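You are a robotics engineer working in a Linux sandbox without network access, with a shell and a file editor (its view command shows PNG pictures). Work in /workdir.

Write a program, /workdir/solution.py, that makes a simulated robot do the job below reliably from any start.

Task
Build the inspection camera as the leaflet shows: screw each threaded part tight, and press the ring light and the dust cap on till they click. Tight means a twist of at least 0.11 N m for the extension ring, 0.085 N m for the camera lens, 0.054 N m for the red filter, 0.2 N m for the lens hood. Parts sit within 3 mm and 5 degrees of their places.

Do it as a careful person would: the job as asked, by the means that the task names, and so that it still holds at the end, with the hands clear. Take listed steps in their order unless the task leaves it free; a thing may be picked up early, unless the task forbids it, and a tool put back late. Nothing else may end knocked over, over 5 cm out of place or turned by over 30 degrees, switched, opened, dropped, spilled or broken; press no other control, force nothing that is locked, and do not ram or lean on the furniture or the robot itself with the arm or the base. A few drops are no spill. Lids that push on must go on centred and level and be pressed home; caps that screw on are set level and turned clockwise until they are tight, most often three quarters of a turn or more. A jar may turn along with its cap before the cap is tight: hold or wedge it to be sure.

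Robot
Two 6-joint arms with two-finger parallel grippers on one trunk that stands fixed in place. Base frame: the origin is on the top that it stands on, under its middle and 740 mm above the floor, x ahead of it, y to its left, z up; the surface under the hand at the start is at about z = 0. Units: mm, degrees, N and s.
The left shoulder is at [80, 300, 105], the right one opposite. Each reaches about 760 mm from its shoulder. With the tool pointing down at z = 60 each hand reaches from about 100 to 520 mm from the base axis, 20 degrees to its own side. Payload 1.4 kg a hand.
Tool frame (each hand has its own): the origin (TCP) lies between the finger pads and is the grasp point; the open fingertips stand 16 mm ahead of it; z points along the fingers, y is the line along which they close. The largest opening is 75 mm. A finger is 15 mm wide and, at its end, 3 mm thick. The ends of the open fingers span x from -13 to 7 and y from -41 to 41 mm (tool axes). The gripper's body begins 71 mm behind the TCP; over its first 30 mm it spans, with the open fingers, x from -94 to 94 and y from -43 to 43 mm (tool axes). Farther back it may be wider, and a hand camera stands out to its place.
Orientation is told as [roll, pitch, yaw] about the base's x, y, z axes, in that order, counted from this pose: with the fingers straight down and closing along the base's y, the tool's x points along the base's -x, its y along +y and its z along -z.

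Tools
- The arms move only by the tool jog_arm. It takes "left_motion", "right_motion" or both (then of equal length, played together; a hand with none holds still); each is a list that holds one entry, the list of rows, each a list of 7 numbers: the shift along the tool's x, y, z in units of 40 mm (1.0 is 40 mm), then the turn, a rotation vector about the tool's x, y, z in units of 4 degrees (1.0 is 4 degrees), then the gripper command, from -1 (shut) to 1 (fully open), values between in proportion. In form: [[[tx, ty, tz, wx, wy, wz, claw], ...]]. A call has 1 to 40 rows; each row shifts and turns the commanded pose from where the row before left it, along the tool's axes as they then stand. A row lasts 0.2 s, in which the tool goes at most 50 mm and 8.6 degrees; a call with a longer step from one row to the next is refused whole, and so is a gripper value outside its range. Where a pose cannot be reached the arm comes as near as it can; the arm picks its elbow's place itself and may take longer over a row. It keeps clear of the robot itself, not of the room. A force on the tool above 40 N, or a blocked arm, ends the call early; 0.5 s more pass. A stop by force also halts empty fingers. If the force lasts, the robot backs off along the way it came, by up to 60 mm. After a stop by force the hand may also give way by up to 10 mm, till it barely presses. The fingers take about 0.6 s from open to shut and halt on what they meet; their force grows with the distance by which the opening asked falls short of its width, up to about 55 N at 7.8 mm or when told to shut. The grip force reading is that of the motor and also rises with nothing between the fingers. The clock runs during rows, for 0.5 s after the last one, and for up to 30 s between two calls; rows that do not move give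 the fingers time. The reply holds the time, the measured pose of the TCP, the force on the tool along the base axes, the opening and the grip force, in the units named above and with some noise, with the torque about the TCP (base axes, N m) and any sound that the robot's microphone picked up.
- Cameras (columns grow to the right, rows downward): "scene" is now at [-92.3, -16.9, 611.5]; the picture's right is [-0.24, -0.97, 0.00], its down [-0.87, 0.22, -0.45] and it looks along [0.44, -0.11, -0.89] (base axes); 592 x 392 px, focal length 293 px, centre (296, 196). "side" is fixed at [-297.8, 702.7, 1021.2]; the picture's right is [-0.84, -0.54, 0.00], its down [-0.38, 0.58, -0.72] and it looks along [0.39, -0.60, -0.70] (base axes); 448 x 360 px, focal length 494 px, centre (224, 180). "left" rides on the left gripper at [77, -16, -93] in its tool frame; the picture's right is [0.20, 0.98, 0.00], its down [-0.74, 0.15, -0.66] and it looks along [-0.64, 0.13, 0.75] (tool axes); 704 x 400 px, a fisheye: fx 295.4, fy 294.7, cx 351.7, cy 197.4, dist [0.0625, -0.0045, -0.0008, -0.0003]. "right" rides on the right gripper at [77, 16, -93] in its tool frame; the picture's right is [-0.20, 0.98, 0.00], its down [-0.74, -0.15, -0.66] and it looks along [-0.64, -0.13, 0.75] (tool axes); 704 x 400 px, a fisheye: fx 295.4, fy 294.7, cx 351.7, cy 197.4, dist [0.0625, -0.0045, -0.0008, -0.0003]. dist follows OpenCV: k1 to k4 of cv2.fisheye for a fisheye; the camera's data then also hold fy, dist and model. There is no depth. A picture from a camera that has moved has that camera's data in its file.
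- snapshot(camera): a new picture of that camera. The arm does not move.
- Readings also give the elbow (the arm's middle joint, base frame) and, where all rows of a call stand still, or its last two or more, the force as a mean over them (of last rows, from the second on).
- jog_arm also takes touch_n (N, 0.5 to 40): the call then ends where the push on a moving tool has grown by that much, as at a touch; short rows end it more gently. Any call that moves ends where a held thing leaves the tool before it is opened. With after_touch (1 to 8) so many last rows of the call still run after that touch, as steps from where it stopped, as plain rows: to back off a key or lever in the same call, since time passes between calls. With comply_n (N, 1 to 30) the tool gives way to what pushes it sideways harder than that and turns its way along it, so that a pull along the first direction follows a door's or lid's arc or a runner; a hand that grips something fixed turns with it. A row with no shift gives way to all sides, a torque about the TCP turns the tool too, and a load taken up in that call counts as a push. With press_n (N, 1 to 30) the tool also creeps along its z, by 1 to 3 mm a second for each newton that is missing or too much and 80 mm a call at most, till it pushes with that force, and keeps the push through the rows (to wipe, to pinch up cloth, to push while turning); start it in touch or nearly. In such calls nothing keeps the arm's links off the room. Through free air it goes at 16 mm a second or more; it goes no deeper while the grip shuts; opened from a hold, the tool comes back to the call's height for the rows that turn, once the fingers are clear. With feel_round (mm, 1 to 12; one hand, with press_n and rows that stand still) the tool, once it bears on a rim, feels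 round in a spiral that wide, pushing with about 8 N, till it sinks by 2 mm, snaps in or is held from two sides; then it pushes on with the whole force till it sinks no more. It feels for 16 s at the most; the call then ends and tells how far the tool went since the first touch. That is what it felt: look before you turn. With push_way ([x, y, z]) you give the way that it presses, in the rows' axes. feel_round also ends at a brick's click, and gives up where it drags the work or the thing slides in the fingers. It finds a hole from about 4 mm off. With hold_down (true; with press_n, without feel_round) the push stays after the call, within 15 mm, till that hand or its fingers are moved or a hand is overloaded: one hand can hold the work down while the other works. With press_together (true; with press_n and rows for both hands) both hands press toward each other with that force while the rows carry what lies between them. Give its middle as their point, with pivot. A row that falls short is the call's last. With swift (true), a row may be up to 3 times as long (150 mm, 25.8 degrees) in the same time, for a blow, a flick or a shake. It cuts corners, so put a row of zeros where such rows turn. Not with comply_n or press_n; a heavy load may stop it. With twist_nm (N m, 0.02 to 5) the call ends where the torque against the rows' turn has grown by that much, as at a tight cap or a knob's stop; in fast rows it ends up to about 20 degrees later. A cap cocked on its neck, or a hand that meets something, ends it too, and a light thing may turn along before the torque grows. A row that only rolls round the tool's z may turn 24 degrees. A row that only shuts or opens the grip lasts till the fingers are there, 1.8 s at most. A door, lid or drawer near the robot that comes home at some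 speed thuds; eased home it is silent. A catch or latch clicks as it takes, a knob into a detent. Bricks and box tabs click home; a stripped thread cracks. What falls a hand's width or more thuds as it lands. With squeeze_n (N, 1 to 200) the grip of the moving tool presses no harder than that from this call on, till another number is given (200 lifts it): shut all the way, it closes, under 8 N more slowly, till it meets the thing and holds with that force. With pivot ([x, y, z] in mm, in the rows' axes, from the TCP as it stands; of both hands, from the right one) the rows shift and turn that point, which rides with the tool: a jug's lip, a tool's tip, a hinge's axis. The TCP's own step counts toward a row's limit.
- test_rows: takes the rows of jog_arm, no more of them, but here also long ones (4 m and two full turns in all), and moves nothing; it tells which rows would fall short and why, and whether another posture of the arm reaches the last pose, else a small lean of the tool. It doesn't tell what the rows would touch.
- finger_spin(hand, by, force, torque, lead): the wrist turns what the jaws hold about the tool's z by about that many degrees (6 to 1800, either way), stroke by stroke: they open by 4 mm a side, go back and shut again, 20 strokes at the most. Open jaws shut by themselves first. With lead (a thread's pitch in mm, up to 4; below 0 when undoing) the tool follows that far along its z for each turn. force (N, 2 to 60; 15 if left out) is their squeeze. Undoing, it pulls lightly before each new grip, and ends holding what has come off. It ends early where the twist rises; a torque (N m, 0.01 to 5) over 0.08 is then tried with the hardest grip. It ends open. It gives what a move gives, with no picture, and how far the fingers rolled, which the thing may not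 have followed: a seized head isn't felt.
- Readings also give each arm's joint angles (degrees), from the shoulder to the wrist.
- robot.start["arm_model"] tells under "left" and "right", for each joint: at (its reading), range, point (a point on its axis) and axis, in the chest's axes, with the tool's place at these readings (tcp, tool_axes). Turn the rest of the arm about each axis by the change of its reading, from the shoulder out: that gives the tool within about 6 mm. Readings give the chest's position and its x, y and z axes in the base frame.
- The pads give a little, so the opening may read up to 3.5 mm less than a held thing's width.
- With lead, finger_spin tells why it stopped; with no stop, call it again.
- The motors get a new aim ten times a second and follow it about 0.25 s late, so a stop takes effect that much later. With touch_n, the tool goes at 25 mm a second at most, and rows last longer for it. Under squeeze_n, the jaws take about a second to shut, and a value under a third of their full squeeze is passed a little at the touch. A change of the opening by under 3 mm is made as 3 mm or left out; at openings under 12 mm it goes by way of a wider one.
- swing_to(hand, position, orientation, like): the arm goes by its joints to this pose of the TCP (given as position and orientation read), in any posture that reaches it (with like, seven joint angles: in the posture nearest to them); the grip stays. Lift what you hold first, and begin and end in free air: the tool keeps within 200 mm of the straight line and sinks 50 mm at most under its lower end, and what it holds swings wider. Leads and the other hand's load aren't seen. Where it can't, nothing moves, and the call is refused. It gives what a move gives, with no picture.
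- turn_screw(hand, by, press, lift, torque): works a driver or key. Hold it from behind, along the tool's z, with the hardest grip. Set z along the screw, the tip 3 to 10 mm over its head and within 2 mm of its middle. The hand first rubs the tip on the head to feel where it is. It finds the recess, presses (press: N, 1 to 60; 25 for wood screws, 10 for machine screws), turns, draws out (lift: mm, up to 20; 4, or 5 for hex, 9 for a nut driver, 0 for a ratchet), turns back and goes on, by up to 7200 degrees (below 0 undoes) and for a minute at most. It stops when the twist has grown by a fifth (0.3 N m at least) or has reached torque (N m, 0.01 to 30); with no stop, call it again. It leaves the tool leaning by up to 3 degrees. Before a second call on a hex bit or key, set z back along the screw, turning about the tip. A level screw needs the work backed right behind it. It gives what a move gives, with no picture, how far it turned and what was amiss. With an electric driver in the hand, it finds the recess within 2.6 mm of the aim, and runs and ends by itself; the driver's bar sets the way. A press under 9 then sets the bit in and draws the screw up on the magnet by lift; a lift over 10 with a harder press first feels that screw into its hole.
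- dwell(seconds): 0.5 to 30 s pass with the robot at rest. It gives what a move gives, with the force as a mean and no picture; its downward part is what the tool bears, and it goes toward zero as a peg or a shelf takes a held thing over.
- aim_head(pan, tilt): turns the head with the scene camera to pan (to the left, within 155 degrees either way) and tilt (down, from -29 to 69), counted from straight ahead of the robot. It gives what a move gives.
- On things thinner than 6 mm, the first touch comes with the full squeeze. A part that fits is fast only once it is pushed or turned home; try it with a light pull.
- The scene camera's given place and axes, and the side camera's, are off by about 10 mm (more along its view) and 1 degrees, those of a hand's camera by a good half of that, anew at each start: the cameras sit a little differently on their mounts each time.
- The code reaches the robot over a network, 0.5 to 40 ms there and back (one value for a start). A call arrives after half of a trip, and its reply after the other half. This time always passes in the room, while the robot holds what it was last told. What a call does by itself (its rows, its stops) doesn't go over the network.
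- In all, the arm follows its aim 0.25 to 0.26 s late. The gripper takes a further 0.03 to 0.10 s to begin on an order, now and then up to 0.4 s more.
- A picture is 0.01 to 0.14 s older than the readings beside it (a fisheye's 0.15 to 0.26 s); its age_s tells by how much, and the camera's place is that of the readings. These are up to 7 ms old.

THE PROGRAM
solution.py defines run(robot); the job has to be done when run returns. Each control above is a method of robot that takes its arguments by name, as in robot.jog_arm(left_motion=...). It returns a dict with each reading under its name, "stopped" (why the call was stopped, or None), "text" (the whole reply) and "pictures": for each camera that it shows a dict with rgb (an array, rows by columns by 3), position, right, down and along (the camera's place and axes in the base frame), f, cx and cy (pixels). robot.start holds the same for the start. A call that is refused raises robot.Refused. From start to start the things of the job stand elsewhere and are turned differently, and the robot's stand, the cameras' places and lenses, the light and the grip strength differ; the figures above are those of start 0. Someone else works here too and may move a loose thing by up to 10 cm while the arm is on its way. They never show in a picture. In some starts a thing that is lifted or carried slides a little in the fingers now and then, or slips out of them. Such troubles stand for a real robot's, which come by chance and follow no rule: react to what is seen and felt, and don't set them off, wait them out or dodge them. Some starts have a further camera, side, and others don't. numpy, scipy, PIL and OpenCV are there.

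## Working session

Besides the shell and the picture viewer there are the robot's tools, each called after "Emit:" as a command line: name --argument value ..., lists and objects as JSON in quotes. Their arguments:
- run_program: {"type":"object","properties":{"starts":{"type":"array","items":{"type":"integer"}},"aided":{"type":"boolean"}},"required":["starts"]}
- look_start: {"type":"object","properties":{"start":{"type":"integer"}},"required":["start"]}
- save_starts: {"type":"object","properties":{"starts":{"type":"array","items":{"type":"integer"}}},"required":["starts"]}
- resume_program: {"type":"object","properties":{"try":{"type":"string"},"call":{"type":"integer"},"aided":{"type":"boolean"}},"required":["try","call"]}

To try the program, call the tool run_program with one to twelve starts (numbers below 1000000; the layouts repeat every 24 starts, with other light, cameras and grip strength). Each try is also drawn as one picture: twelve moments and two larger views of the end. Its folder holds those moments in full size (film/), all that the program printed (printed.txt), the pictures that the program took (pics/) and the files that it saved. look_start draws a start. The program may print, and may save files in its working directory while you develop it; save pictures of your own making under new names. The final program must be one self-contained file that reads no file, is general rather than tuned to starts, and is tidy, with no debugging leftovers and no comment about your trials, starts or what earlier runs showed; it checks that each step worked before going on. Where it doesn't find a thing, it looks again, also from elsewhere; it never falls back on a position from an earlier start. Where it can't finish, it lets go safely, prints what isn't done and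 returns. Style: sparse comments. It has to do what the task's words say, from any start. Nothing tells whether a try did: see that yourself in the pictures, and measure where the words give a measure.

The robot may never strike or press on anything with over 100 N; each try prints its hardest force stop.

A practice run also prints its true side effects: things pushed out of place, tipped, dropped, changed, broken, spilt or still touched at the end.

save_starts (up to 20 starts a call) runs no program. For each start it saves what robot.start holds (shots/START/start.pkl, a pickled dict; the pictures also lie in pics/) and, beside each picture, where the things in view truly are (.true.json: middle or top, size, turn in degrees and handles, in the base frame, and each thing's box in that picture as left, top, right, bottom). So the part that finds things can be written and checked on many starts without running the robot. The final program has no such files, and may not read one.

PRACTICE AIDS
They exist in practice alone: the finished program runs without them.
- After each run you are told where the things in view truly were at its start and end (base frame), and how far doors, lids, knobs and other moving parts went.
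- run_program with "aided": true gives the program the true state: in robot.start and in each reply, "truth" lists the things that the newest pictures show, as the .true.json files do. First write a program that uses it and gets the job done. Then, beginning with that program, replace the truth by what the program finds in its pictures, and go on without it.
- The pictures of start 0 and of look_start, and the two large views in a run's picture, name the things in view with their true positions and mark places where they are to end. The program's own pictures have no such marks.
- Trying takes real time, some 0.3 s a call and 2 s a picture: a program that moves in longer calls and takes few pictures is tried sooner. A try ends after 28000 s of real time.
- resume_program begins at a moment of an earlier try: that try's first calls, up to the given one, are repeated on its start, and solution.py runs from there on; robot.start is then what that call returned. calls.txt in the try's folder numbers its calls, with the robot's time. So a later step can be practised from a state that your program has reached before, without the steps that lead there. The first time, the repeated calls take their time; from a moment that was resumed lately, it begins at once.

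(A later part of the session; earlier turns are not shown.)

```bash
cd /workdir && ls && wc -l src/*.py && cat mk.sh && cat e9.py && cat e13.py && cat dv.sh sm.sh
```

```text
an1.py
ba.py
base0.py
batch.py
cal.py
cl.py
common.py
dev1.py
dev2.py
dev3.py
devlog.py
devseed.py
dump.py
dv.sh
e1.py
e10.py
e11.py
e12.py
e13.py
e2.py
e3.py
e4.py
e5.py
e5lib.py
e6.py
e7.py
e8.py
e9.py
ed.py
es.py
ex.py
exs
fingerfit.py
fingerfit2.py
fits.pkl
fm.py
fv.py
geofit.py
ins.py
jl.py
kin.py
kin0.py
kinfit.py
kinfit2.py
lay.py
mk.sh
mktrace.py
mont.py
mounts.pkl
o1
o2
p1.py
pics
pnp.pkl
replay.py
runs
sets
shadow.py
shots
showfit.py
sm.sh
solution.py
src
start0
swap.py
t1.py
t2.py
t_col.py
t_ekf.py
t_ex.py
t_spot.py
tr.py
traces
tstat.py
v
  135 src/a_geometry.py
  196 src/b_vision.py
  142 src/c_parts.py
   80 src/d_belief.py
   77 src/d_spotting.py
  191 src/e_arm.py
  247 src/f_bench.py
  108 src/g_paths.py
  273 src/h_hands.py
  290 src/j_job.py
 1739 total
#!/bin/bash
cd /workdir; cat src/[a-z]_*.py devlog.py "$@" > solution.py; python3 -c "import ast;ast.parse(open('/workdir/solution.py').read())"
def main(robot):
    job=Job(robot);job.build()
    robot.snapshot(camera='scene');log('END',tru(*PARTS))
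def main(robot):
    J=Job(robot);J.wake();J.find()
    for arm in J.arms*2: J.attempt(J.find if J.missing() else partial(J.survey,arm))
    def settle(part,up):
        if J.missing(): return J.find()
        for arm in J.arms:
            if arm.holding: return J.put_aside(arm)
        if part in J.upset: return J.examine(part)
        shape=[p for p in J.placed if p.whole is part][0]
        if up:
            if shape is part: return 'ok'
            return J.stand_up(shape)
        if shape is ON_HEAD[part]: return 'ok'
        n[0]+=1
        if n[0]>2: return 'ok'
        if shape is not part: J.belief.references[shape]=J.belief.references[shape]@pose(axes=rz(180));J.belief.mean[J.belief.slots[shape]]*=0
        if shape is ON_SIDE[CAP]: J.note_shape(shape,part,J.belief.pose(shape),5*SIDEWAYS);J.upset.add(part);return 'ok'
        places=partial(J.open_places,shape,J.place_of(shape))
        J.carry(shape,places,ON_SIDE[part] if shape is part else part) or J.carry(shape,places)
    for part in SEL:
        for up in (0,1):
            n=[0];J.setbacks=0
            for _ in range(12):
                if J.setbacks>3 or J.attempt(partial(settle,part,up))=='ok': break
            log('RESULT',up,tru(part))
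            if not up:
                for p in [p for p in J.placed if p.whole is part]: J.placed.remove(p)
                J.upset.add(part)
SEL=PARTS[1:]
#!/bin/bash
# dv.sh RUN START [grep -v pattern]
for d in /workdir/runs/$(printf %03d $1)_start${2:-*}; do echo "== ${d##*/}"; grep -vE "spot|fingers|${3:-  turned}" $d/dev.txt | sed 's/; the commanded pose.*//' | cut -c1-${W:-130}; done
#!/bin/bash
# sm.sh RUN : short summary
for d in /workdir/runs/$(printf %03d $1)_start${2:-*}; do echo "== ${d##*/} tight: $(grep 'tight after' $d/dev.txt | awk '{printf "%d ",$4}') meas: $(grep "[0-9] measured" $d/dev.txt | sed 's/.* \([01]\.[0-9]*\) \[.*/\1/' | tr '\n' ' ') unsettled $(grep -c unsettled $d/dev.txt) carried $(grep carried $d/dev.txt | awk '{printf "%s ",substr($3 $4,1,3) substr($4,1,2)}')"; grep -E 'TROUBLE|again|GONE|CRASH|REFUSED|bad grip|resync|  !|tested [0-9]+ [0-9]+ [a-z]|Error' $d/dev.txt | grep -vE "snap|click" | sed 's/; the commanded pose.*//' | cut -c1-${W:-140}; done
```

```bash
cd /workdir && ls runs | tail -12; grep -E "judged|RESULT|TROUBLE|carried" runs/024_start24/dev.txt | cut -c1-220
```

```text
021_start21
021_start22
021_start23
022_start24
022_start28
022_start30
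022_start31
023_start48
023_start52
023_start54
023_start55
024_start24
c54 carried extension ring left [156.00 134.00 0.00]
c60 judged extension ring 90 0.75 [0.52 0.46 5.78] ring 153,139,-2 y-48 t90
c85 carried extension ring right [204.00 134.00 0.00]
c93 judged extension ring 180 0.89 [4.61 7.50 2.48] ring 213,133,0 y-126 t180
c93 RESULT 0 ring 213,133,0 y-126 t180
c103 judged extension ring 180 0.88 [4.61 7.42 2.46] ring 213,133,0 y-126 t180
c134 carried extension ring left [236.00 150.00 0.00]
c140 judged extension ring 0 0.78 [6.68 5.40 2.90] ring 238,180,0 y-82 t0
c140 RESULT 1 ring 238,180,0 y-82 t0
c161 carried camera lens right [332.00 -74.00 0.00]
c167 judged camera lens 90 0.91 [2.09 1.46 7.59] lens 334,-63,-6 y-129 t90
c192 carried camera lens right [236.00 -90.00 0.00]
c198 judged camera lens 180 0.96 [9.10 9.75 2.19] lens 235,-86,0 y-41 t180
c198 RESULT 0 lens 235,-86,0 y-41 t180
c208 judged camera lens 180 0.96 [9.07 9.72 1.87] lens 235,-86,0 y-41 t180
c226 carried camera lens right [316.00 -74.00 0.00]
c232 judged camera lens 90 0.89 [2.34 2.10 7.92] lens 318,-68,-3 y-128 t90
c258 carried camera lens right [364.00 -74.00 0.00]
c264 judged camera lens 0 0.95 [8.73 4.41 2.22] lens 361,-69,0 y-12 t0
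c264 RESULT 1 lens 361,-69,0 y-12 t0
c291 carried red filter left [300.00 102.00 0.00]
c297 judged red filter 180 0.83 [5.41 5.45 1.69] filter 287,85,0 y88 t0
c297 RESULT 0 filter 287,85,0 y88 t0
c307 judged red filter 0 0.75 [5.16 5.13 1.15] filter 287,85,0 y88 t0
c307 RESULT 1 filter 287,85,0 y88 t0
c326 carried ring light right [316.00 -346.00 0.00]
c332 judged ring light 90 0.65 [0.69 1.69 6.22] light 305,-337,-5 y1 t90
c350 carried ring light right [268.00 -314.00 0.00]
c356 judged ring light 0 0.62 [6.27 2.81 -0.63] light 269,-307,0 y-117 t0
c356 RESULT 0 light 269,-307,0 y-117 t0
c366 judged ring light 0 0.58 [5.68 1.93 -0.48] light 269,-307,0 y-117 t0
c366 RESULT 1 light 269,-307,0 y-117 t0
c385 carried diffuser ring right [380.00 -266.00 0.00]
c391 judged diffuser ring 90 0.98 [-1.97 -1.37 8.94] ring 395,-253,-3 y16 t90
c416 carried diffuser ring right [380.00 -314.00 0.00]
c422 judged diffuser ring 0 0.93 [10.93 9.80 -0.36] ring 385,-305,0 y60 t0
c422 RESULT 0 ring 385,-305,0 y60 t0
c432 judged diffuser ring 0 0.93 [10.97 9.86 -0.50] ring 385,-305,0 y60 t0
c432 RESULT 1 ring 385,-305,0 y60 t0
c438 TROUBLE the lens hood is not where it was ring 238,180,0 y-82 t0 | body 93,-104,0 y114 t0
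c455 TROUBLE the lens hood is not where it was ring 238,180,0 y-82 t0 | body 93,-104,0 y114 t0
c463 TROUBLE the lens hood is not where it was ring 238,180,0 y-82 t0 | body 93,-104,0 y114 t0
c474 judged lens hood 90 0.30 [-2.73 -2.94 0.00] hood 322,-161,0 y-88 t0
c474 TROUBLE the lens hood is not where it was ring 238,180,0 y-82 t0 | body 93,-104,0 y114 t0
c477 RESULT 0 hood 322,-161,0 y-88 t0
c481 TROUBLE the lens hood is not where it was ring 238,180,0 y-82 t0 | body 93,-104,0 y114 t0
c483 TROUBLE the lens hood is not where it was ring 238,180,0 y-82 t0 | body 93,-104,0 y114 t0
c485 TROUBLE the lens hood is not where it was ring 238,180,0 y-82 t0 | body 93,-104,0 y114 t0
c487 TROUBLE the lens hood is not where it was ring 238,180,0 y-82 t0 | body 93,-104,0 y114 t0
c487 RESULT 1 hood 322,-161,0 y-88 t0
c507 TROUBLE the dust cap is not where it was ring 238,180,0 y-82 t0 | body 93,-104,0 y114 t0
c523 judged dust cap 0 1.00 [9.81 4.32 1.85] cap 197,-53,0 y-106 t0
c545 TROUBLE the dust cap is not where it was ring 238,180,0 y-82 t0 | body 93,-104,0 y114 t0
c562 judged dust cap 0 1.00 [9.81 4.02 1.34] cap 258,-71,0 y102 t0
c562 RESULT 0 cap 258,-71,0 y102 t0
c572 judged dust cap 0 1.00 [9.81 4.37 1.70] cap 258,-71,0 y102 t0
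c572 RESULT 1 cap 258,-71,0 y102 t0
```

```bash
cd /workdir && cat src/a_geometry.py src/b_vision.py src/c_parts.py
```

```text
"""Builds the inspection camera that the leaflet shows. Units: mm, degrees, N and N m."""
import re
from dataclasses import dataclass
from functools import cache, partial
from itertools import groupby, islice

import cv2
import numpy as np
from scipy.linalg import block_diag
from scipy.spatial.transform import Rotation

UP = np.array([0.0, 0.0, 1.0])
DOWN = np.diag([-1.0, 1.0, -1.0])
SIDE = {'left': 1.0, 'right': -1.0}
JOINT_LOW = np.array([-148.0, -88, 20, -88, 2, -118])
JOINT_HIGH = np.array([173.0, 118, 175, 88, 178, 118])
WRIST = np.array([-44.0, 0.0, -166.3])


# ---------------------------------------------------------------- geometry

def rx(angle):
    c, s = np.cos(np.radians(angle)), np.sin(np.radians(angle))
    return np.array([[1, 0, 0], [0, c, -s], [0, s, c]])


def ry(angle):
    c, s = np.cos(np.radians(angle)), np.sin(np.radians(angle))
    return np.array([[c, 0, s], [0, 1, 0], [-s, 0, c]])


def rz(angle):
    c, s = np.cos(np.radians(angle)), np.sin(np.radians(angle))
    return np.array([[c, -s, 0], [s, c, 0], [0, 0, 1]])


def rotation(vector):
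    return cv2.Rodrigues(np.radians(np.array(vector, float)))[0]


def rotation_vector(matrix):
    return Rotation.from_matrix(matrix).as_rotvec(degrees=True)


def pose(position=(0, 0, 0), axes=np.eye(3)):
    T = np.eye(4)
    T[:3, :3], T[:3, 3] = axes, position
    return T


def nudge(six):
    return pose(six[:3], rotation(six[3:6]))


def inverse(T):
    return pose(-T[:3, :3].T @ T[:3, 3], T[:3, :3].T)


def apply(T, points):
    return np.asarray(points) @ T[:3, :3].T + T[:3, 3]


def length(vectors):
    return np.linalg.norm(vectors, axis=-1)


def unit(vectors):
    return vectors / np.maximum(length(vectors), 1e-9)[..., None]


def heading(vector):
    return np.degrees(np.arctan2(vector[1], vector[0]))


def wrap(angle, period=360.0):
    return (angle + period / 2) % period - period / 2


def tilt(T):
    return np.degrees(np.arccos(min(1.0, abs(T[2, 2]))))


def levelled(T):
    return pose(T[:3, 3] * [1, 1, 0], rz(heading(T[:3, 0])))


def drum(place, radius, height, step=20):
    return np.array([place + rz(angle) @ [radius, 0, z] for angle in range(0, 360, step) for z in (0, height)])


# ---------------------------------------------------------------- kinematics

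def linkage(hand, q):
    """Tool pose, and a point on and the direction of each joint axis."""
    s = SIDE[hand]
    p, R = np.array([60, 300 * s, 105.0]), rz(-s * q[0])
    points, axes = [p], [-s * UP]
    for link, angle in (([20, 0, 0], q[1]), ([0, 0, 264], q[2] - 90), ([245, 0, 60], q[3] - 90)):
        p = p + R @ link
        points.append(p)
        axes.append(R[:, 1])
        R = R @ ry(angle)
    p = p + R @ [0, 0, -74]
    R = R @ rx(s * (q[4] - 90))
    points += [p, p]
    axes += [s * R[:, 0], s * R[:, 2]]
    R = R @ rz(s * q[5]) @ DOWN
    return pose(p - R @ WRIST, R), np.array(points), np.array(axes)


def forward(hand, q):
    return linkage(hand, q)[0]


def joints_for(hand, T):
    """Joint angles that put the tool at T; the elbow is left straight where T is too far."""
    s = SIDE[hand]
    w = apply(T, WRIST) - [60, 300 * s, 105]
    M = rz(-heading(w)) @ T[:3, :3] @ DOWN
    pitch, lean, roll = np.degrees([np.arctan2(M[0, 2], M[2, 2]), np.arcsin(-M[1, 2]),
                                    np.arctan2(M[1, 0], M[1, 1])])
    v = np.array([length(w[:2]) - 20, 0, w[2]]) + ry(pitch) @ [0, 0, 74]
    a, b, d = 264.0, np.hypot(245, 60), length(v)
    at_shoulder = np.arccos(np.clip((a * a + d * d - b * b) / (2 * a * d), -1, 1))
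    at_elbow = np.arccos(np.clip((a * a + b * b - d * d) / (2 * a * b), -1, 1))
    shoulder = np.degrees(np.arctan2(v[0], v[2]) - at_shoulder)
    elbow = 180 - np.degrees(at_elbow - np.arctan2(60, 245))
    return np.array([-s * heading(w), shoulder, elbow, pitch - shoulder - elbow + 180,
                     90 + s * lean, s * roll])


def joint_room(q):
    return min((q - JOINT_LOW).min(), (JOINT_HIGH - q).min())


# ---------------------------------------------------------------- pictures

CHANNELS = {'yellow': (0.5, 0.5, -1), 'red': (1, -0.5, -0.5), 'blue': (0, -1.4, 1.4),
            'pale': (1, 0, 0), 'dark': (0, -0.6, -0.4), 'grey': (1.6, -0.8, -0.4)}


class Picture:
    def __init__(self, data):
        self.rgb = np.asarray(data['rgb'], np.float32)
        self.focal = np.array([data['f'], data.get('fy', data['f'])])
        self.centre = np.array([data['cx'], data['cy']])
        self.dist = data.get('dist') if data.get('model') == 'fisheye' else None
        axes = np.column_stack([data['right'], data['down'], data['along']])
        self.given = pose(data['position'], Rotation.from_matrix(axes).as_matrix())
        self.usable = np.zeros(self.rgb.shape[:2], np.uint8)
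        self.usable[4:-4, 4:-4] = 1
        if self.dist is not None:
            rows, columns = np.indices(self.usable.shape)
            self.usable[np.hypot(columns - self.centre[0], rows - self.centre[1]) > 1.12 * data['f']] = 0
        self.channels = {}

    def project(self, points):
        """Pixels of points given in the camera's frame."""
        xy, z = points[..., :2], points[..., 2:]
        if self.dist is None:
            return xy / np.maximum(z, 1.0) * self.focal + self.centre
        r = np.maximum(length(xy), 1e-9)[..., None]
        angle = np.arctan2(r, z)
        angle = angle * np.polyval([*self.dist[::-1], 1], angle * angle)
        return xy / r * angle * self.focal + self.centre

    def channel(self, name):
        if name not in self.channels:
            self.channels[name] = cv2.GaussianBlur(self.rgb @ np.float32(CHANNELS[name]), (0, 0), 0.8)
        return self.channels[name]

    def sample(self, names, pixels):
        """Values at pixels[i, j], taken from the channel names[i]."""
        values = np.zeros(pixels.shape[:2], np.float32)
        for name in set(names):
            values[names == name] = cv2.remap(self.channel(name), pixels[names == name].astype(np.float32),
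                                              None, cv2.INTER_CUBIC, borderMode=cv2.BORDER_REPLICATE)
        return values

    def shows(self, pixels):
        height, width = self.usable.shape
        index = np.rint(pixels).astype(int)
        return self.usable[index[..., 1].clip(0, height - 1), index[..., 0].clip(0, width - 1)] > 0


class Outline:
    """Points on a thing's edges, each with its tangent and the side on which its channel falls."""

    def __init__(self, pieces):
        self.points = np.vstack([p[0] for p in pieces])
        self.tangents, self.falls = (np.vstack([np.broadcast_to(p[k], p[0].shape) for p in pieces])
                                     for k in (1, 2))
        self.channels, self.owners = (np.concatenate([np.full(len(p[0]), p[k]) for p in pieces]) for k in (3, -1))
        self.warps = block_diag(*(np.vander(np.linspace(-0.7, 0.7, len(p[0])), 3) for p in pieces))

    def keep(self, chosen):
        for name, values in vars(self).items():
            setattr(self, name, values[chosen])

    def drawn(self, picture, T):
        """Pixels and their normals, which point to the falling side."""
        pixels, ahead, aside = (picture.project(apply(T, self.points + 0.1 * step))
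                                for step in (0, self.tangents, self.falls))
        normals = unit((ahead - pixels)[:, ::-1] * [1, -1])
        return pixels, normals * np.sign(((aside - pixels) * normals).sum(1))[:, None]


def line(start, end, falls, channel, spacing=1.2):
    start, end = np.array(start, float), np.array(end, float)
    count = max(1, int(length(end - start) / spacing))
    return start + np.outer((np.arange(count) + 0.5) / count, end - start), unit(end - start), falls, channel


def circle(eye, radius, z, arc, outward, channel):
    """The 'near' or 'far' arc of a circle about z as seen from eye, or 'all' of it."""
    graze = np.arccos(min(1.0, radius / max(length(eye[:2]), 1e-6)))
    start, end = {'near': (-graze, graze), 'far': (graze, 2 * np.pi - graze), 'all': (0, 2 * np.pi)}[arc]
    count = max(1, int((end - start) * radius / 1.2))
    angles = np.radians(heading(eye)) + start + (end - start) * (np.arange(count) + 0.5) / count
    radial = np.column_stack([np.cos(angles), np.sin(angles), np.zeros(count)])
    return radial * radius + z * UP, np.cross(UP, radial), radial * outward, channel


def flanks(eye, radius, bottom, top, channel):
    graze = np.degrees(np.arccos(min(1.0, radius / max(length(eye[:2]), 1e-6))))
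    radials = [rz(heading(eye) + side * graze)[:, 0] for side in (-1, 1)]
    return [line(r * radius + bottom * UP, r * radius + top * UP, r, channel) for r in radials]


def box(eye, half, top, corner, channel):
    """Silhouette of a square block with rounded upright edges."""
    pieces = []
    for k in range(4):
        out, along = rz(90 * k)[:, 0], rz(90 * k)[:, 1]
        facing = eye @ out > half
        middle = out * half + (0.7 if facing else top) * UP
        pieces.append(line(middle - along * (half - 4), middle + along * (half - 4), out, channel))
        if facing != (eye @ along > half):
            foot = (out + along) * (half - corner)
            across = unit(np.cross(UP, eye - foot))
            across = across * np.sign(across @ foot)
            foot = foot + across * corner
            pieces.append(line(foot + 3 * UP, foot + (top - 3) * UP, across, channel))
    return pieces


def behind_tube(points, eye, tube, margin):
    """Which points an upright tube (inner, outer, bottom, top) hides from eye, all in the tube's frame."""
    inner, outer, bottom, top = np.add(tube, margin * np.array([-1, 1, -1, 1]))
    ray = eye - points
    enters, leaves = np.sort([np.clip((z - points[:, 2]) / ray[:, 2], 0, 1) for z in (bottom, top)], axis=0)
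    nearest = -(points[:, :2] * ray[:, :2]).sum(1) / np.maximum((ray[:, :2] ** 2).sum(1), 1e-9)
    radii = [length(points[:, :2] + along[:, None] * ray[:, :2])
             for along in (enters, leaves, np.clip(nearest, enters, leaves))]
    return (leaves > enters) & (np.min(radii, axis=0) < outer) & (np.max(radii, axis=0) > inner)


def find_edges(picture, outline, T, span):
    """Nearest strong edge across each outline point: its pixel, normal and strength."""
    pixels, normals = outline.drawn(picture, T)
    steps = np.arange(-span - 1, span + 1.01, 0.5)
    profile = picture.sample(outline.channels, pixels[:, None] + steps[:, None] * normals[:, None])
    fall = profile[:, :-2] - profile[:, 2:]
    before, here, after = fall[:, :-2], fall[:, 1:-1], fall[:, 2:]
    peaks = here * ((here >= before) & (here > after))
    best = np.arange(len(pixels)), np.argmax(peaks * np.exp(-0.5 * (steps[2:-2] / span) ** 2), 1)
    bend = np.maximum(2 * here[best] - before[best] - after[best], 1e-6)
    shift = steps[2:-2][best[1]] + np.clip(0.25 * (after[best] - before[best]) / bend, -0.25, 0.25)
    return pixels + shift[:, None] * normals, normals, np.maximum(peaks[best], 0)


class Fit:
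    """Pose of a thing in a camera's frame, from its edges. model(T) gives its outline at T."""

    def __init__(self, picture, model, guess, covariance, spans=(6, 6, 5, 4, 3, 2, 2)):
        self.pose, self.unbiased, self.support, self.count = guess, guess, 0.0, 0
        self.information = np.zeros((6, 6))
        prior, moved = np.linalg.inv(covariance), np.zeros(6)
        for span in spans:
            outline = model(self.pose)
            outline.keep(picture.shows(picture.project(apply(self.pose, outline.points))))
            self.count = len(outline.points)
            if self.count < 15:
                self.support = 0.0
                return
            edges, normals, strength = find_edges(picture, outline, self.pose, span)

            def misses(T):
                return ((edges - picture.project(apply(T, outline.points))) * normals).sum(1)

            miss = misses(self.pose)
            slopes = np.column_stack([(miss - misses(self.pose @ nudge(d * 0.01))) / 0.01 for d in np.eye(6)])
            # Whole edges can be off together, by blur and by errors in the part's sizes.
            shared = np.hstack([outline.warps * np.hypot(0.25, 0.15 * picture.focal[0] / length(self.pose[:3, 3])),
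                                0.3 * normals])
            step = np.zeros(6)
            for _ in range(4):
                weight = np.clip(strength / 8, 0, 1) ** 2 / (1 + ((miss - slopes @ step) / (0.5 * span)) ** 2) ** 2
                weight = weight[:, None] / 0.7 ** 2
                absorbed = np.linalg.solve(np.eye(shared.shape[1]) + shared.T @ (weight * shared), shared.T @ (weight * slopes))
                gain = (weight * (slopes - shared @ absorbed)).T
                self.information = gain @ slopes
                step = np.linalg.solve(self.information + prior, gain @ miss - prior @ moved)
            self.pose, moved = self.pose @ nudge(step), moved + step
            self.support = np.mean((np.abs(misses(self.pose)) < 1.2) & (strength > 2.5))
        self.unbiased = self.pose @ nudge(np.linalg.solve(self.information + prior / 10, prior @ moved))


def search(picture, model, guess, covariance, yaws=(0,)):
    """Best match among the likeliest poses for each shift of a thing in the picture."""
    def middle(six):
        return picture.project(apply(guess @ nudge(six), centre))

    centre = model(guess).points.mean(0)
    slopes = np.column_stack([middle(d / 2) - middle(-d / 2) for d in np.eye(6)])
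    precision = np.linalg.inv(slopes @ covariance @ slopes.T)
    shifts = np.mgrid[-90:91:2, -90:91:2].reshape(2, -1).T
    shifts = shifts[((shifts @ precision) * shifts).sum(1) < 3.5 ** 2]
    likeliest, matches = covariance @ slopes.T @ precision, []
    for yaw in yaws:
        turned = pose(axes=rz(yaw))
        outline = model(guess @ turned)
        outline.keep(slice(None, None, max(1, len(outline.points) // 60)))
        pixels, normals = (a[:, None] for a in outline.drawn(picture, guess @ turned))
        pixels = pixels + sum(shift[:, None] * (outline.drawn(picture, guess @ nudge(six) @ turned)[0][:, None] - pixels)
                              for shift, six in zip(shifts.T, likeliest.T))
        inner, outer = (picture.sample(outline.channels, pixels + k * normals) for k in (-2, 2))
        scores = (np.tanh((inner - outer) / 20) * picture.shows(pixels)).mean(0)
        matches.append((scores.max(), guess @ nudge(likeliest @ shifts[scores.argmax()]) @ turned))
    return max(matches, key=lambda match: match[0])[1]


# ---------------------------------------------------------------- the parts

@dataclass(eq=False)
class Part:
    name: str
    radius: float
    height: float
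    grip: float         # height of the fingertips over its foot
    seat: float         # height of its foot in the finished camera
    edges: tuple        # (arc, radius, z, outward, channel) or ('flanks', radius, bottom, top, channel)
    tubes: tuple        # (inner, outer, bottom, top)
    twist: float = 0.0
    clicks: bool = False
    period: float = 0.0  # the turn after which it looks the same, if it is not round

    def __post_init__(self):
        self.whole, self.lie = self, np.eye(4)
        self.width = 2 * (self.radius if self.period else self.tubes[-1][1])
        self.reach = self.radius * (1.42 if self.period else 1)
        self.corners = np.vstack([drum(bottom * UP, outer, top - bottom, 60) for _, outer, bottom, top
                                  in ([(0, self.reach, 0, self.height)] if self.period else self.tubes)])

    def pieces(self, eye):
        found = []
        for kind, radius, z, more, channel in self.edges:
            if kind == 'box':
                found += box(eye, radius, z, more, channel)
            elif kind == 'flanks':
                found += flanks(eye, radius, z, more, channel)
            else:
                found.append(circle(eye, radius, z, kind, more, channel))
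        return found


class Fallen(Part):
    """A part known by its silhouette, pitched about y: 90 is on its side and 180 on its head."""

    def __init__(self, whole, pitch):
        lie = pose(axes=ry(pitch)) @ pose(-whole.height / 2 * UP)
        heights = apply(lie, whole.corners)[:, 2]
        super().__init__(whole.name, whole.radius, np.ptp(heights), max(5, -heights.min() - 3), 0, (), whole.tubes,
                         period=360 * (pitch % 180 > 0))
        self.whole, self.pitch, self.lie = whole, pitch, pose(-heights.min() * UP) @ lie
        self.tubes, self.width, self.corners = (), 2 * whole.radius, apply(self.lie, whole.corners)

    def pieces(self, eye):
        eye, channel, edges = apply(inverse(self.lie), eye), self.whole.edges[0][-1], []
        for inner, outer, bottom, top in self.whole.tubes:
            edges += flanks(eye, outer, bottom, top, channel)
            for radius, outward in [(outer, 1), (inner, -1)][:1 + (inner > 0)]:
                for z, end in ((bottom, -UP), (top, UP)):
                    points, tangents, falls, _ = circle(eye, radius, z, 'all', outward, channel)
                    edges.append((points, tangents, falls + end, channel))
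        shown = [~np.any([behind_tube(2 * points - eye, eye, tube, -0.15) for tube in self.whole.tubes], axis=0)
                 for points, *_ in edges]
        if self.whole is LENS and unit(eye)[2] < -0.3:
            edges += [circle(eye, 8.3, 0, 'all', -1, 'pale'), circle(eye, 12.5, 3.5, 'near', 1, 'pale')]
            shown += [slice(None)] * 2
        return [(apply(self.lie, points[kept]),
                 *(np.broadcast_to(d, points.shape)[kept] @ self.lie[:3, :3].T for d in directions), channel)
                for kept, (points, *directions, channel) in zip(shown, edges)]


BODY = Part('camera body', 28, 48, 27, 0,
            (('box', 27.3, 40.4, 2, 'blue'), ('far', 18, 47.5, -1, 'blue'),
             ('near', 17.9, 47.3, 1, 'pale'), ('near', 13.2, 47.4, -1, 'pale')),
            ((13.5, 18, 41, 48),), period=90)
EXTENSION = Part('extension ring', 15.5, 16, 6.5, 44,
                 (('far', 15.5, 15.6, 1, 'yellow'), ('near', 14.9, 3.3, 1, 'yellow'), ('flanks', 15.6, 5, 15, 'yellow')),
                 ((10.5, 12.8, 0, 4.5), (12.5, 15.5, 4.5, 16)), twist=0.11)
LENS = Part('camera lens', 16, 38, 20, 56.2,
            (('far', 15.9, 37.3, 1, 'dark'), ('near', 15.9, 4.6, 1, 'dark'), ('flanks', 16.3, 6, 30, 'dark')),
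            ((-1, 12.5, 0, 5), (-1, 16, 5, 38)), twist=0.085)
FILTER = Part('red filter', 16, 12, 5, 91,
              (('far', 16, 12, 1, 'red'), ('near', 16, 3.4, 1, 'red'), ('flanks', 16, 4, 11, 'red'),
               ('near', 16.2, 10.7, 1, 'red')),
              ((-1, 13, 0, 3), (-1, 16, 3, 12)), twist=0.054)
LIGHT = Part('ring light', 27, 58, 14, 42,
             (('far', 26.7, 58, 1, 'grey'), ('near', 26.9, 57.9, 1, 'grey'), ('near', 25.2, 57.7, -1, 'pale'),
              ('far', 25.1, 57, -1, 'pale'), ('far', 19.2, 51.9, 1, 'pale')),
             ((18, 27, 0, 52), (25.2, 27, 52, 57)), clicks=True)
DIFFUSER = Part('diffuser ring', 24.4, 12, 6.5, 94,
                (('far', 24.4, 11.8, 1, 'pale'), ('near', 24.3, 0.3, 1, 'pale'), ('flanks', 24.2, 1, 11, 'pale'),
                 ('near', 17.6, 11.9, -1, 'pale')),
                ((17.6, 24.4, 0, 12),))
HOOD = Part('lens hood', 29, 21, 7, 93.1,
            (('far', 29.3, 20.4, 1, 'dark'), ('near', 29, 0, 1, 'dark'), ('flanks', 29.5, 1, 20, 'dark'),
             ('near', 21.9, 20, -1, 'dark')),
            ((27.3, 29.2, 0, 14), (21.9, 29.2, 14, 20.4)), twist=0.2)
CAP = Part('dust cap', 26, 20, 8.5, 110.2,
           (('far', 26, 6.5, 1, 'yellow'), ('near', 25.9, 5.2, 1, 'yellow')),
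           ((-1, 21, 0, 5), (-1, 26, 5, 7), (-1, 11, 7, 20)), clicks=True)
PARTS = (BODY, EXTENSION, LENS, FILTER, LIGHT, DIFFUSER, HOOD, CAP)
ON_SIDE = {part: Fallen(part, 139 if part is CAP else 90) for part in PARTS[1:]}
ON_HEAD = {part: Fallen(part, 180) for part in PARTS[1:]}

FINGERTIP = 16.7
FINGER_EDGE = np.array([[7.24, 20.25, -41.22], [7.27, 7.58, -10.72], [7.32, 2.68, 16.94], [6.6, 0.13, 16.65],
                        [-3.57, 0.05, 16.6], [-16.29, 0.11, 2.87], [-24.38, 0.62, -6.12], [-40.29, 0.06, -18.31]])
FINGER_ROOT = np.array([[-94, 0, -65], [8, 0, -70], [8, 32, -70], [8, 28, -58]])
MOUNT = {'left': (77.55, -16.17, -93.14, -34.35, -27.95, 74.69),
         'right': (77.52, 16.06, -93.26, -29.49, -36.24, 96.81)}


def on_finger(points, opening, side):
    return (points + [0, opening / 2, 0]) * [1, side, 1]


def finger_outline(opening):
    pieces = []
    for side in (-1, 1):
        corners = on_finger(FINGER_EDGE, opening, side)
        for k, falls in enumerate([(0, side, 0)] * 2 + [(1, 0, 1)] + [(0, -side, 0)] * 4):
            pieces.append(line(corners[k], corners[k + 1], np.array(falls), 'dark'))
    return Outline(pieces)


def mask_fingers(picture, mount, opening):
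    for side in (-1, 1):
        corners = on_finger(np.vstack([FINGER_EDGE, FINGER_ROOT]), opening, side)
        border = np.vstack([np.linspace(a, b, 5) for a, b in zip(corners, np.roll(corners, -1, 0))])
        pixels = np.rint(picture.project(apply(inverse(mount), border))).astype(np.int32)
        cv2.fillPoly(picture.usable, [pixels], 0)
        cv2.polylines(picture.usable, [pixels], True, 0, 9)
    picture.usable[305:] = 0


def stack_outline(stack, T, blockers=(), ignoring=None):
    """Visible edges of {part: height} on one axis at T; blockers are other [(part, pose)] in view."""
    eye = inverse(T)[:3, 3]
    pieces = [(points + height * UP, *rest, part.name) for part, height in stack.items() if part is not ignoring
              for points, *rest in part.pieces(eye - height * UP)]
    outline = Outline(pieces)
    for part, at in [(part, T @ pose(height * UP)) for part, height in stack.items()] + list(blockers):
        points, own = apply(inverse(at) @ T, outline.points), outline.owners == part.name
        hidden = np.zeros(len(points), bool)
        for tube in part.tubes + ((-1, 38, 0, 41),) * (part is BODY and part not in stack):
            for chosen, margin in ((own, -0.8), (~own, 1.3 if part in stack else 2)):
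                hidden[chosen] |= behind_tube(points[chosen], inverse(at)[:3, 3], tube, margin)
        outline.keep(~hidden)
    return outline
```

```bash
cd /workdir && cat src/d_belief.py src/d_spotting.py src/e_arm.py
```

```text
# ---------------------------------------------------------------- estimation

def gap(a, b):
    """The nudge that takes pose a to pose b."""
    T = inverse(a) @ b
    return np.r_[T[:3, 3], np.degrees(cv2.Rodrigues(T[:3, :3])[0].ravel())]


class Belief:
    """Kalman filter over unknowns of six numbers each: a small change of a reference pose."""

    def __init__(self):
        self.slots, self.references = {}, {}
        self.mean, self.covariance = np.zeros(0), np.zeros((0, 0))

    def reset(self, key, spread, reference=np.eye(4), mean=0.0):
        if key not in self.slots:
            self.slots[key] = np.arange(6) + len(self.mean)
            self.mean, self.covariance = np.pad(self.mean, (0, 6)), np.pad(self.covariance, (0, 6))
        self.references[key] = reference
        self.forget(key, np.ones(6), mean, spread)

    def forget(self, key, share, mean, spread):
        slot = self.slots[key]
        self.mean[slot] += share * (mean - self.mean[slot])
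        self.covariance[slot] *= (1 - share)[:, None]
        self.covariance[:, slot] *= 1 - share
        self.loosen(key, np.sqrt(1 - (1 - share) ** 2) * spread)

    def loosen(self, key, spread):
        self.covariance[self.slots[key], self.slots[key]] += np.square(spread)

    def numbers(self, key):
        return self.mean[self.slots[key]]

    def pose(self, key):
        return self.references[key] @ nudge(self.numbers(key))

    def slopes(self, function, keys):
        value, slopes = function(), np.zeros((6, len(self.mean)))
        for index in np.concatenate([self.slots[key] for key in keys]):
            self.mean[index] += 0.01
            slopes[:, index] = gap(value, function()) / 0.01
            self.mean[index] -= 0.01
        return value, slopes

    def doubt(self, function, keys):
        slopes = self.slopes(function, keys)[1]
        return slopes @ self.covariance @ slopes.T

    def derive(self, key, function, keys, kept, spread):
        """Makes key the pose that function gives; kept says which of its errors carry over."""
        value, slopes = self.slopes(function, keys)
        change = np.eye(len(self.mean))
        change[self.slots[key]] = slopes * np.array(kept)[:, None]
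        self.covariance = change @ self.covariance @ change.T
        self.references[key], self.mean[self.slots[key]] = value, 0.0
        self.loosen(key, spread)

    def observe(self, function, keys, seen, information, gate=30.0):
        """Takes in a sighting of the pose that function gives, unless it is too surprising."""
        before = self.mean.copy()
        for _ in range(3):
            value, slopes = self.slopes(function, keys)
            miss = slopes @ (self.mean - before) - gap(seen, value)
            trust = np.linalg.solve(np.eye(6) + information @ slopes @ self.covariance @ slopes.T, information)
            gain = self.covariance @ slopes.T @ trust
            step = before + gain @ miss - self.mean
            self.mean = self.mean + step
            if np.abs(step).max() < 0.3:
                break
        self.surprise = miss @ trust @ miss
        if self.surprise > gate:
            self.mean = before
            return False
        self.covariance = self.covariance - gain @ slopes @ self.covariance
        self.covariance = (self.covariance + self.covariance.T) / 2
        return True


# ---------------------------------------------------------------- spotting things on the mat

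TABLE = np.stack(np.meshgrid(np.arange(-110, 570, 2.0), np.arange(-570, 500, 2.0), 0.0, indexing='ij'), -1)[:, :, 0]
# Each part from above: the least score, a height, the radius of bare mat round it, and rings (inner, outer, colour).
RINGS = {BODY: (0.1, 28, 62, (10, 32, 'blue')),
         EXTENSION: (0.25, 10, 25, (11, 15, 'yellow')),
         CAP: (0.4, 7, 34, (0, 14, 'yellow'), (18, 23, 'yellow')),
         FILTER: (0.18, 9, 25, (12, 15, 'red')),
         DIFFUSER: (0.5, 10, 34, (18, 23, 'white'), (0, 10, 'mat')),
         HOOD: (0.42, 15, 40, (23, 28, 'dark'), (0, 10, 'mat')),
         LIGHT: (0.35, 57, 34, (0, 14, 'dim'), (20, 26, 'grey')),
         LENS: (0.4, 20, 35, (7, 14, 'dark'))}


def colour_maps(picture):
    rgb = cv2.GaussianBlur(picture.rgb, (0, 0), 0.5) + 4
    red, blue = rgb[..., 0] / rgb[..., 1], rgb[..., 2] / rgb[..., 1]
    teal = (np.abs(red - 0.72) < 0.14) & (np.abs(blue - 0.97) < 0.14)
    rgb = rgb / (np.median(rgb[teal], 0) if teal.any() else 255)
    red, light, blue = rgb[..., 0] / rgb[..., 1], rgb[..., 1], rgb[..., 2] / rgb[..., 1]

    def ramp(values, start, end):
        return np.clip((values - start) / (end - start), 0, 1).astype(np.float32)

    plain = ramp(np.abs(blue - 1), 0.3, 0.17)
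    mat = ramp(np.abs(red - 1), 0.22, 0.12) * plain * ramp(light, 0.25, 0.4)
    grey = ramp(red, 1.08, 1.2) * ramp(red, 1.8, 1.6) * plain
    return {'mat': mat, 'any': 1 - mat,
            'dark': ramp(light, 0.85, 0.6) * (1 - mat) * ramp(red, 2.0, 1.7) * ramp(blue, 2.0, 1.5),
            'dim': ramp(light, 0.8, 0.55), 'grey': grey * ramp(light, 0.4, 0.65), 'white': grey * ramp(light, 1.0, 1.3),
            'yellow': ramp(blue, 0.8, 0.6) * ramp(red, 1.2, 1.4), 'blue': ramp(blue, 1.2, 1.45),
            'red': ramp(red, 1.6, 2.2) * ramp(blue, 0.65, 0.85)}


def from_above(colour, picture, camera, height):
    pixels = picture.project(apply(inverse(camera), TABLE + height * UP)).astype(np.float32)
    return cv2.remap(colour * picture.usable, pixels, None, cv2.INTER_LINEAR)


def share(plan, kernel):
    return np.maximum(cv2.filter2D(plan, -1, (kernel / kernel.sum()).astype(np.float32)), 0)


def spot(colours, picture, camera, pattern, weights):
    """The place on the table that looks most like the pattern, or None."""
    least, height, bare, *rings = pattern
    radius = 2 * np.hypot(*np.mgrid[-33:34, -33:34])
    score = share(from_above(colours['mat'], picture, camera, height), np.abs(radius - bare) <= 3) ** 3
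    for inner, outer, colour in rings:
        score = score * share(from_above(colours[colour], picture, camera, height), (radius >= inner) & (radius <= outer))
    score = score * weights * (score == cv2.dilate(score, np.ones((15, 15))))
    log('spot', rings[0], score.max() / weights.max())
    return TABLE[np.unravel_index(score.argmax(), score.shape)] if score.max() > least else None


def paint_out(colours, picture, camera, points, kept=0.0):
    """Makes the picture show bare mat where these points are."""
    points = apply(inverse(camera), points)
    if points[:, 2].min() > 5:
        hull = cv2.convexHull(np.rint(picture.project(points)).astype(np.int32))
        covered = cv2.fillConvexPoly(np.zeros_like(picture.usable), hull, 1) > 0
        for name, colour in colours.items():
            colour[covered] = 1 if name == 'mat' else kept * colour[covered]


def spot_leaflet(colours, picture, camera):
    """The middle of the leaflet's lower edge, with x pointing away from the robot."""
    mat, paper = (from_above(colours[name], picture, camera, 0) for name in ('mat', 'grey'))
    offsets, matches = 2.0 * np.moveaxis(np.mgrid[-50:51, -120:121], 0, -1), []
    for yaw in range(-15, 16, 3):
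        x, y = np.moveaxis(offsets @ rz(yaw)[:2, :2], -1, 0)
        score = (share(mat, (np.abs(x + 10) < 10) & (np.abs(y) < 210)) * (TABLE[..., 0] > 340)
                 * share(paper, (np.abs(x - 10) < 10) & (np.abs(y) < 215)))
        matches.append((score.max(), pose(TABLE[np.unravel_index(score.argmax(), score.shape)], rz(yaw))))
    return max(matches, key=lambda match: match[0])


# ---------------------------------------------------------------- one arm

FRICTION = np.array([0.37, 1.17, 1.05, 1.05, 1.0, 0.85])  # degrees that a joint trails its aim
SAG = np.array([0, 0.14, 0.25, 0, 0, 0])
STIFFNESS = np.array([80, 80, 80, 10, 10, 10.0])          # N m per radian
LAG = np.array([0.3, 0.3, 0.3, 0.75, 0.75, 0.75])         # rows
PLAY = np.array([0.19, 0.06, 0.02, 0.05, 0.1, 0.06])
DRIFT = np.array([1, 1, 1, 2, 2, 2]) * 0.003
WIDEST = 75.0
BODY_WEIGHT = 3.0


class Trouble(Exception):
    pass


class Lost(Trouble):
    def __init__(self, part):
        super().__init__(f'the {part.name} is not where it was')
        self.part = part


def read_pose(reply, hand):
    axes = Rotation.from_euler('xyz', reply[hand + '_orientation'], degrees=True).as_matrix()
    return pose(reply[hand + '_position'], axes @ DOWN)


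def friction(way):
    return FRICTION * way - SAG


def between(a, b, step, turn=7.0):
    """Poses from a (left out) to b."""
    shift, spin = b[:3, 3] - a[:3, 3], gap(a, b)[3:]
    count = int(max(length(shift) / step, length(spin) / turn)) + 1
    return [pose(a[:3, 3] + shift * k / count, a[:3, :3] @ rotation(spin * k / count)) for k in range(1, count + 1)]


class Arm:
    """Moves by true tool poses; the belief holds how these differ from the readings."""

    def __init__(self, robot, belief, hand):
        self.robot, self.belief, self.hand = robot, belief, hand
        self.foot = np.array([60, 300 * SIDE[hand], 0])
        self.keys = self.offsets, self.play, self.base, self.flange, self.mount = [(hand, k) for k in range(5)]
        belief.reset(self.offsets, [0.5, 0.6, 0.7, 2.5, 2.5, 2.5], mean=np.array([0, 0.7, 0, 0, 0, 0]))
        belief.reset(self.play, PLAY)
        belief.reset(self.base, [9, 6, 3, 0.4, 0.4, 0.1], pose(self.foot, ry(-0.65)))
        belief.reset(self.flange, [1.2, 1.2, 1.2, 0.4, 0.4, 0.4], nudge([-1.4, 0, -2, 0.2, -0.4, 0]))
        belief.reset(self.mount, [4, 4, 9, 0.6, 0.6, 0.6], nudge(MOUNT[hand]))
        start = read_pose(robot.start, hand)
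        self.given_mount = inverse(start) @ Picture(robot.start['pictures'][hand]).given
        self.q, self.aim, self.width, self.holding = joints_for(hand, start), None, WIDEST, None
        self.clicked = False
        self.read(robot.start)

    def read(self, reply):
        self.reply, self.opening = reply, reply[self.hand + '_opening']
        self.clicked |= bool(re.search('snap|click', str(reply.get('heard'))))
        self.note(read_pose(reply, self.hand))

    def note(self, reading):
        q = joints_for(self.hand, reading)
        moved = np.clip((np.abs(q - self.q) - 0.06) / (2 * PLAY), 0, 1)
        way = np.sign(q - self.q) if self.aim is None else np.clip((self.aim - q) / 0.25, -1, 1)
        self.belief.forget(self.play, moved, -PLAY * way, 0.6 * PLAY)
        self.belief.loosen(self.offsets, DRIFT * np.sqrt(length((q - self.q)[:5])))
        self.q = q

    def tool(self, q=None):
        belief = self.belief
        q = (self.q if q is None else q) + belief.numbers(self.offsets) + belief.numbers(self.play)
        return belief.pose(self.base) @ pose(-self.foot) @ forward(self.hand, q) @ belief.pose(self.flange)

    def camera(self):
        return self.tool() @ self.belief.pose(self.mount)

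    def joints(self, T):
        belief = self.belief
        T = pose(self.foot) @ inverse(belief.pose(self.base)) @ T @ inverse(belief.pose(self.flange))
        return joints_for(self.hand, T) - belief.numbers(self.offsets) - belief.numbers(self.play)

    def pointing(self, position, roll, lean=0.0):
        """Tool pointing down, turned by roll from the line to the arm's foot, leaning about its closing line."""
        return pose(position, rz(heading(position - self.foot) + roll) @ DOWN @ ry(lean))

    def stance(self, T=None):
        T = self.tool() if T is None else T
        return wrap(heading(T[:3, 1]) - 90 - heading(T[:3, 3] - self.foot)), np.degrees(np.arcsin(T[2, 0]))

    def raised(self, T, rise=0.0):
        """T lifted by rise, and tipped outward if the joints need that."""
        place = T[:3, 3] + rise * UP
        axis = unit(np.cross(place - self.foot, UP))
        tipped = (pose(place, rotation(angle * axis) @ T[:3, :3]) for angle in range(0, 26, 2))
        return next((high for high in tipped if joint_room(self.joints(high)) > 3), pose(place, T[:3, :3]))

    def jacobian(self, q, point=(0, 0, 0)):
        T, points, axes = linkage(self.hand, q + self.belief.numbers(self.offsets))
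        return np.radians(np.cross(axes, apply(T, point) - points).T)

    def snapshot(self):
        picture = Picture(self.robot.snapshot(camera=self.hand)['pictures'][self.hand])
        self.note(picture.given @ inverse(self.given_mount))
        return picture

    def swing(self, q):
        T = forward(self.hand, q)
        angles = Rotation.from_matrix(T[:3, :3] @ DOWN).as_euler('xyz', degrees=True)
        reply = self.robot.swing_to(hand=self.hand, position=T[:3, 3].tolist(), orientation=angles.tolist(),
                                    like=np.insert(q, 2, 0).tolist())
        self.aim = q
        self.read(reply)

    def rows(self, poses):
        poses = [forward(self.hand, self.aim)] + poses
        return [(gap(a, b) / [40, 40, 40, 4, 4, 4]).tolist() + [2 * self.width / WIDEST - 1]
                for a, b in zip(poses, poses[1:])]

    def allows(self, way, end=()):
        """Asks whether the arm can go this way, and on through the poses of end, without meeting the robot."""
        way = way[::-(1 + len(way) // 30)][::-1]
        rows = self.rows([forward(self.hand, self.joints(T)) for T in [*way, *end]])
        short = self.robot.test_rows(**{self.hand + '_motion': [rows]}).get(self.hand + ' hand would fall short', '')
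        log('tested', len(way), len(end), short[:90])
        return all(end and int(row) <= len(way) for row in re.findall(r'\d+', short.partition('(')[0]))

    def send(self, aims, **options):
        """Runs the commanded pose through these joint angles."""
        aims, poses = np.clip(aims, JOINT_LOW + 0.3, JOINT_HIGH - 0.3), [forward(self.hand, self.aim)]
        for aim in aims:
            poses += between(poses[-1], forward(self.hand, aim), 48, 8.5)
        rows, self.aim = self.rows(poses[1:]), aims[-1]
        for first in range(0, len(rows), 40):
            self.read(self.robot.jog_arm(**{self.hand + '_motion': [rows[first:first + 40]]}, **options))
            halted = self.reply['stopped'] or any('out of reach' in key for key in self.reply)
            if halted:
                self.swing(self.q)
            if self.holding and self.opening < self.holding.width - 5:
                part, self.holding = self.holding, None
                raise Lost(part)
            if halted:
                raise Trouble(f'the {self.hand} arm was halted')

    def pressing(self, q, force):
        """How far the aim must lie beyond q for a downward force."""
        return -np.degrees(np.degrees(self.jacobian(q)[2]) * force / 1000 / STIFFNESS)

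    def follow(self, poses, push=0.0, rest=3):
        """Leads each joint by its friction and lag, so that the tool itself keeps to the poses."""
        path = np.array([self.joints(T) for T in poses])
        steps = np.diff(np.vstack([self.q, path, path[-1]]), axis=0)
        aims = path + friction(np.clip(steps[:-1] / 0.05, -1, 1)) + LAG * steps[1:]
        aims += [self.pressing(q, push - BODY_WEIGHT * (self.holding is BODY)) for q in path]
        self.send(list(aims) + [aims[-1]] * rest)

    def move(self, T, step=25.0, push=0.0):
        self.follow(between(self.tool(), T, step), push)

    def turn(self, T, centre, angle, step, push=0.0):
        """Turns the tool from T on, clockwise about the plumb line through centre."""
        angles = np.linspace(0, angle, int(abs(angle) / step) + 2)[1:]
        self.follow([pose(centre, rz(-a)) @ pose(-centre) @ T for a in angles], push)

    def twist(self):
        return self.reply[self.hand + '_ft_torque'][2]

    def settle(self, T, point=(0, 0, FINGERTIP), across=0.7, along=1.2, tries=8):
        """Brings a point of the tool to where it lies at T: the height first, then the wrist trims sideways."""
        stuck = np.zeros(6)
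        for _ in range(tries):
            miss = apply(T, point) - apply(self.tool(), point)
            q, change = self.q, self.joints(T) - self.q
            if abs(miss[2]) < along and np.abs(change[:3]).max() < 0.7 and abs(change[5]) < 2:
                if length(miss[:2]) < across:
                    return
                change = np.r_[0, 0, 0, np.linalg.solve(self.jacobian(q, point)[:2, 3:5], miss[:2]), 0]
            way = np.sign(change) * (np.abs(change) > 0.08)
            kick = 0.5 * (np.abs(change) < 0.6) + 0.3 * stuck
            self.send([q + change + friction(way * lead) for lead in [1 + kick] + [1 + 0.2 * stuck] * 3 + [0.5]])
            stuck = (stuck + 1) * ((self.q - q) * way < 0.3 * change * way)
        log('unsettled', miss)

    def relax(self):
        self.follow([self.tool()], rest=1)

    def grip(self, width, squeeze=200.0):
        self.width = float(min(width, WIDEST))
        self.send([self.aim] * 2, squeeze_n=float(squeeze))
```

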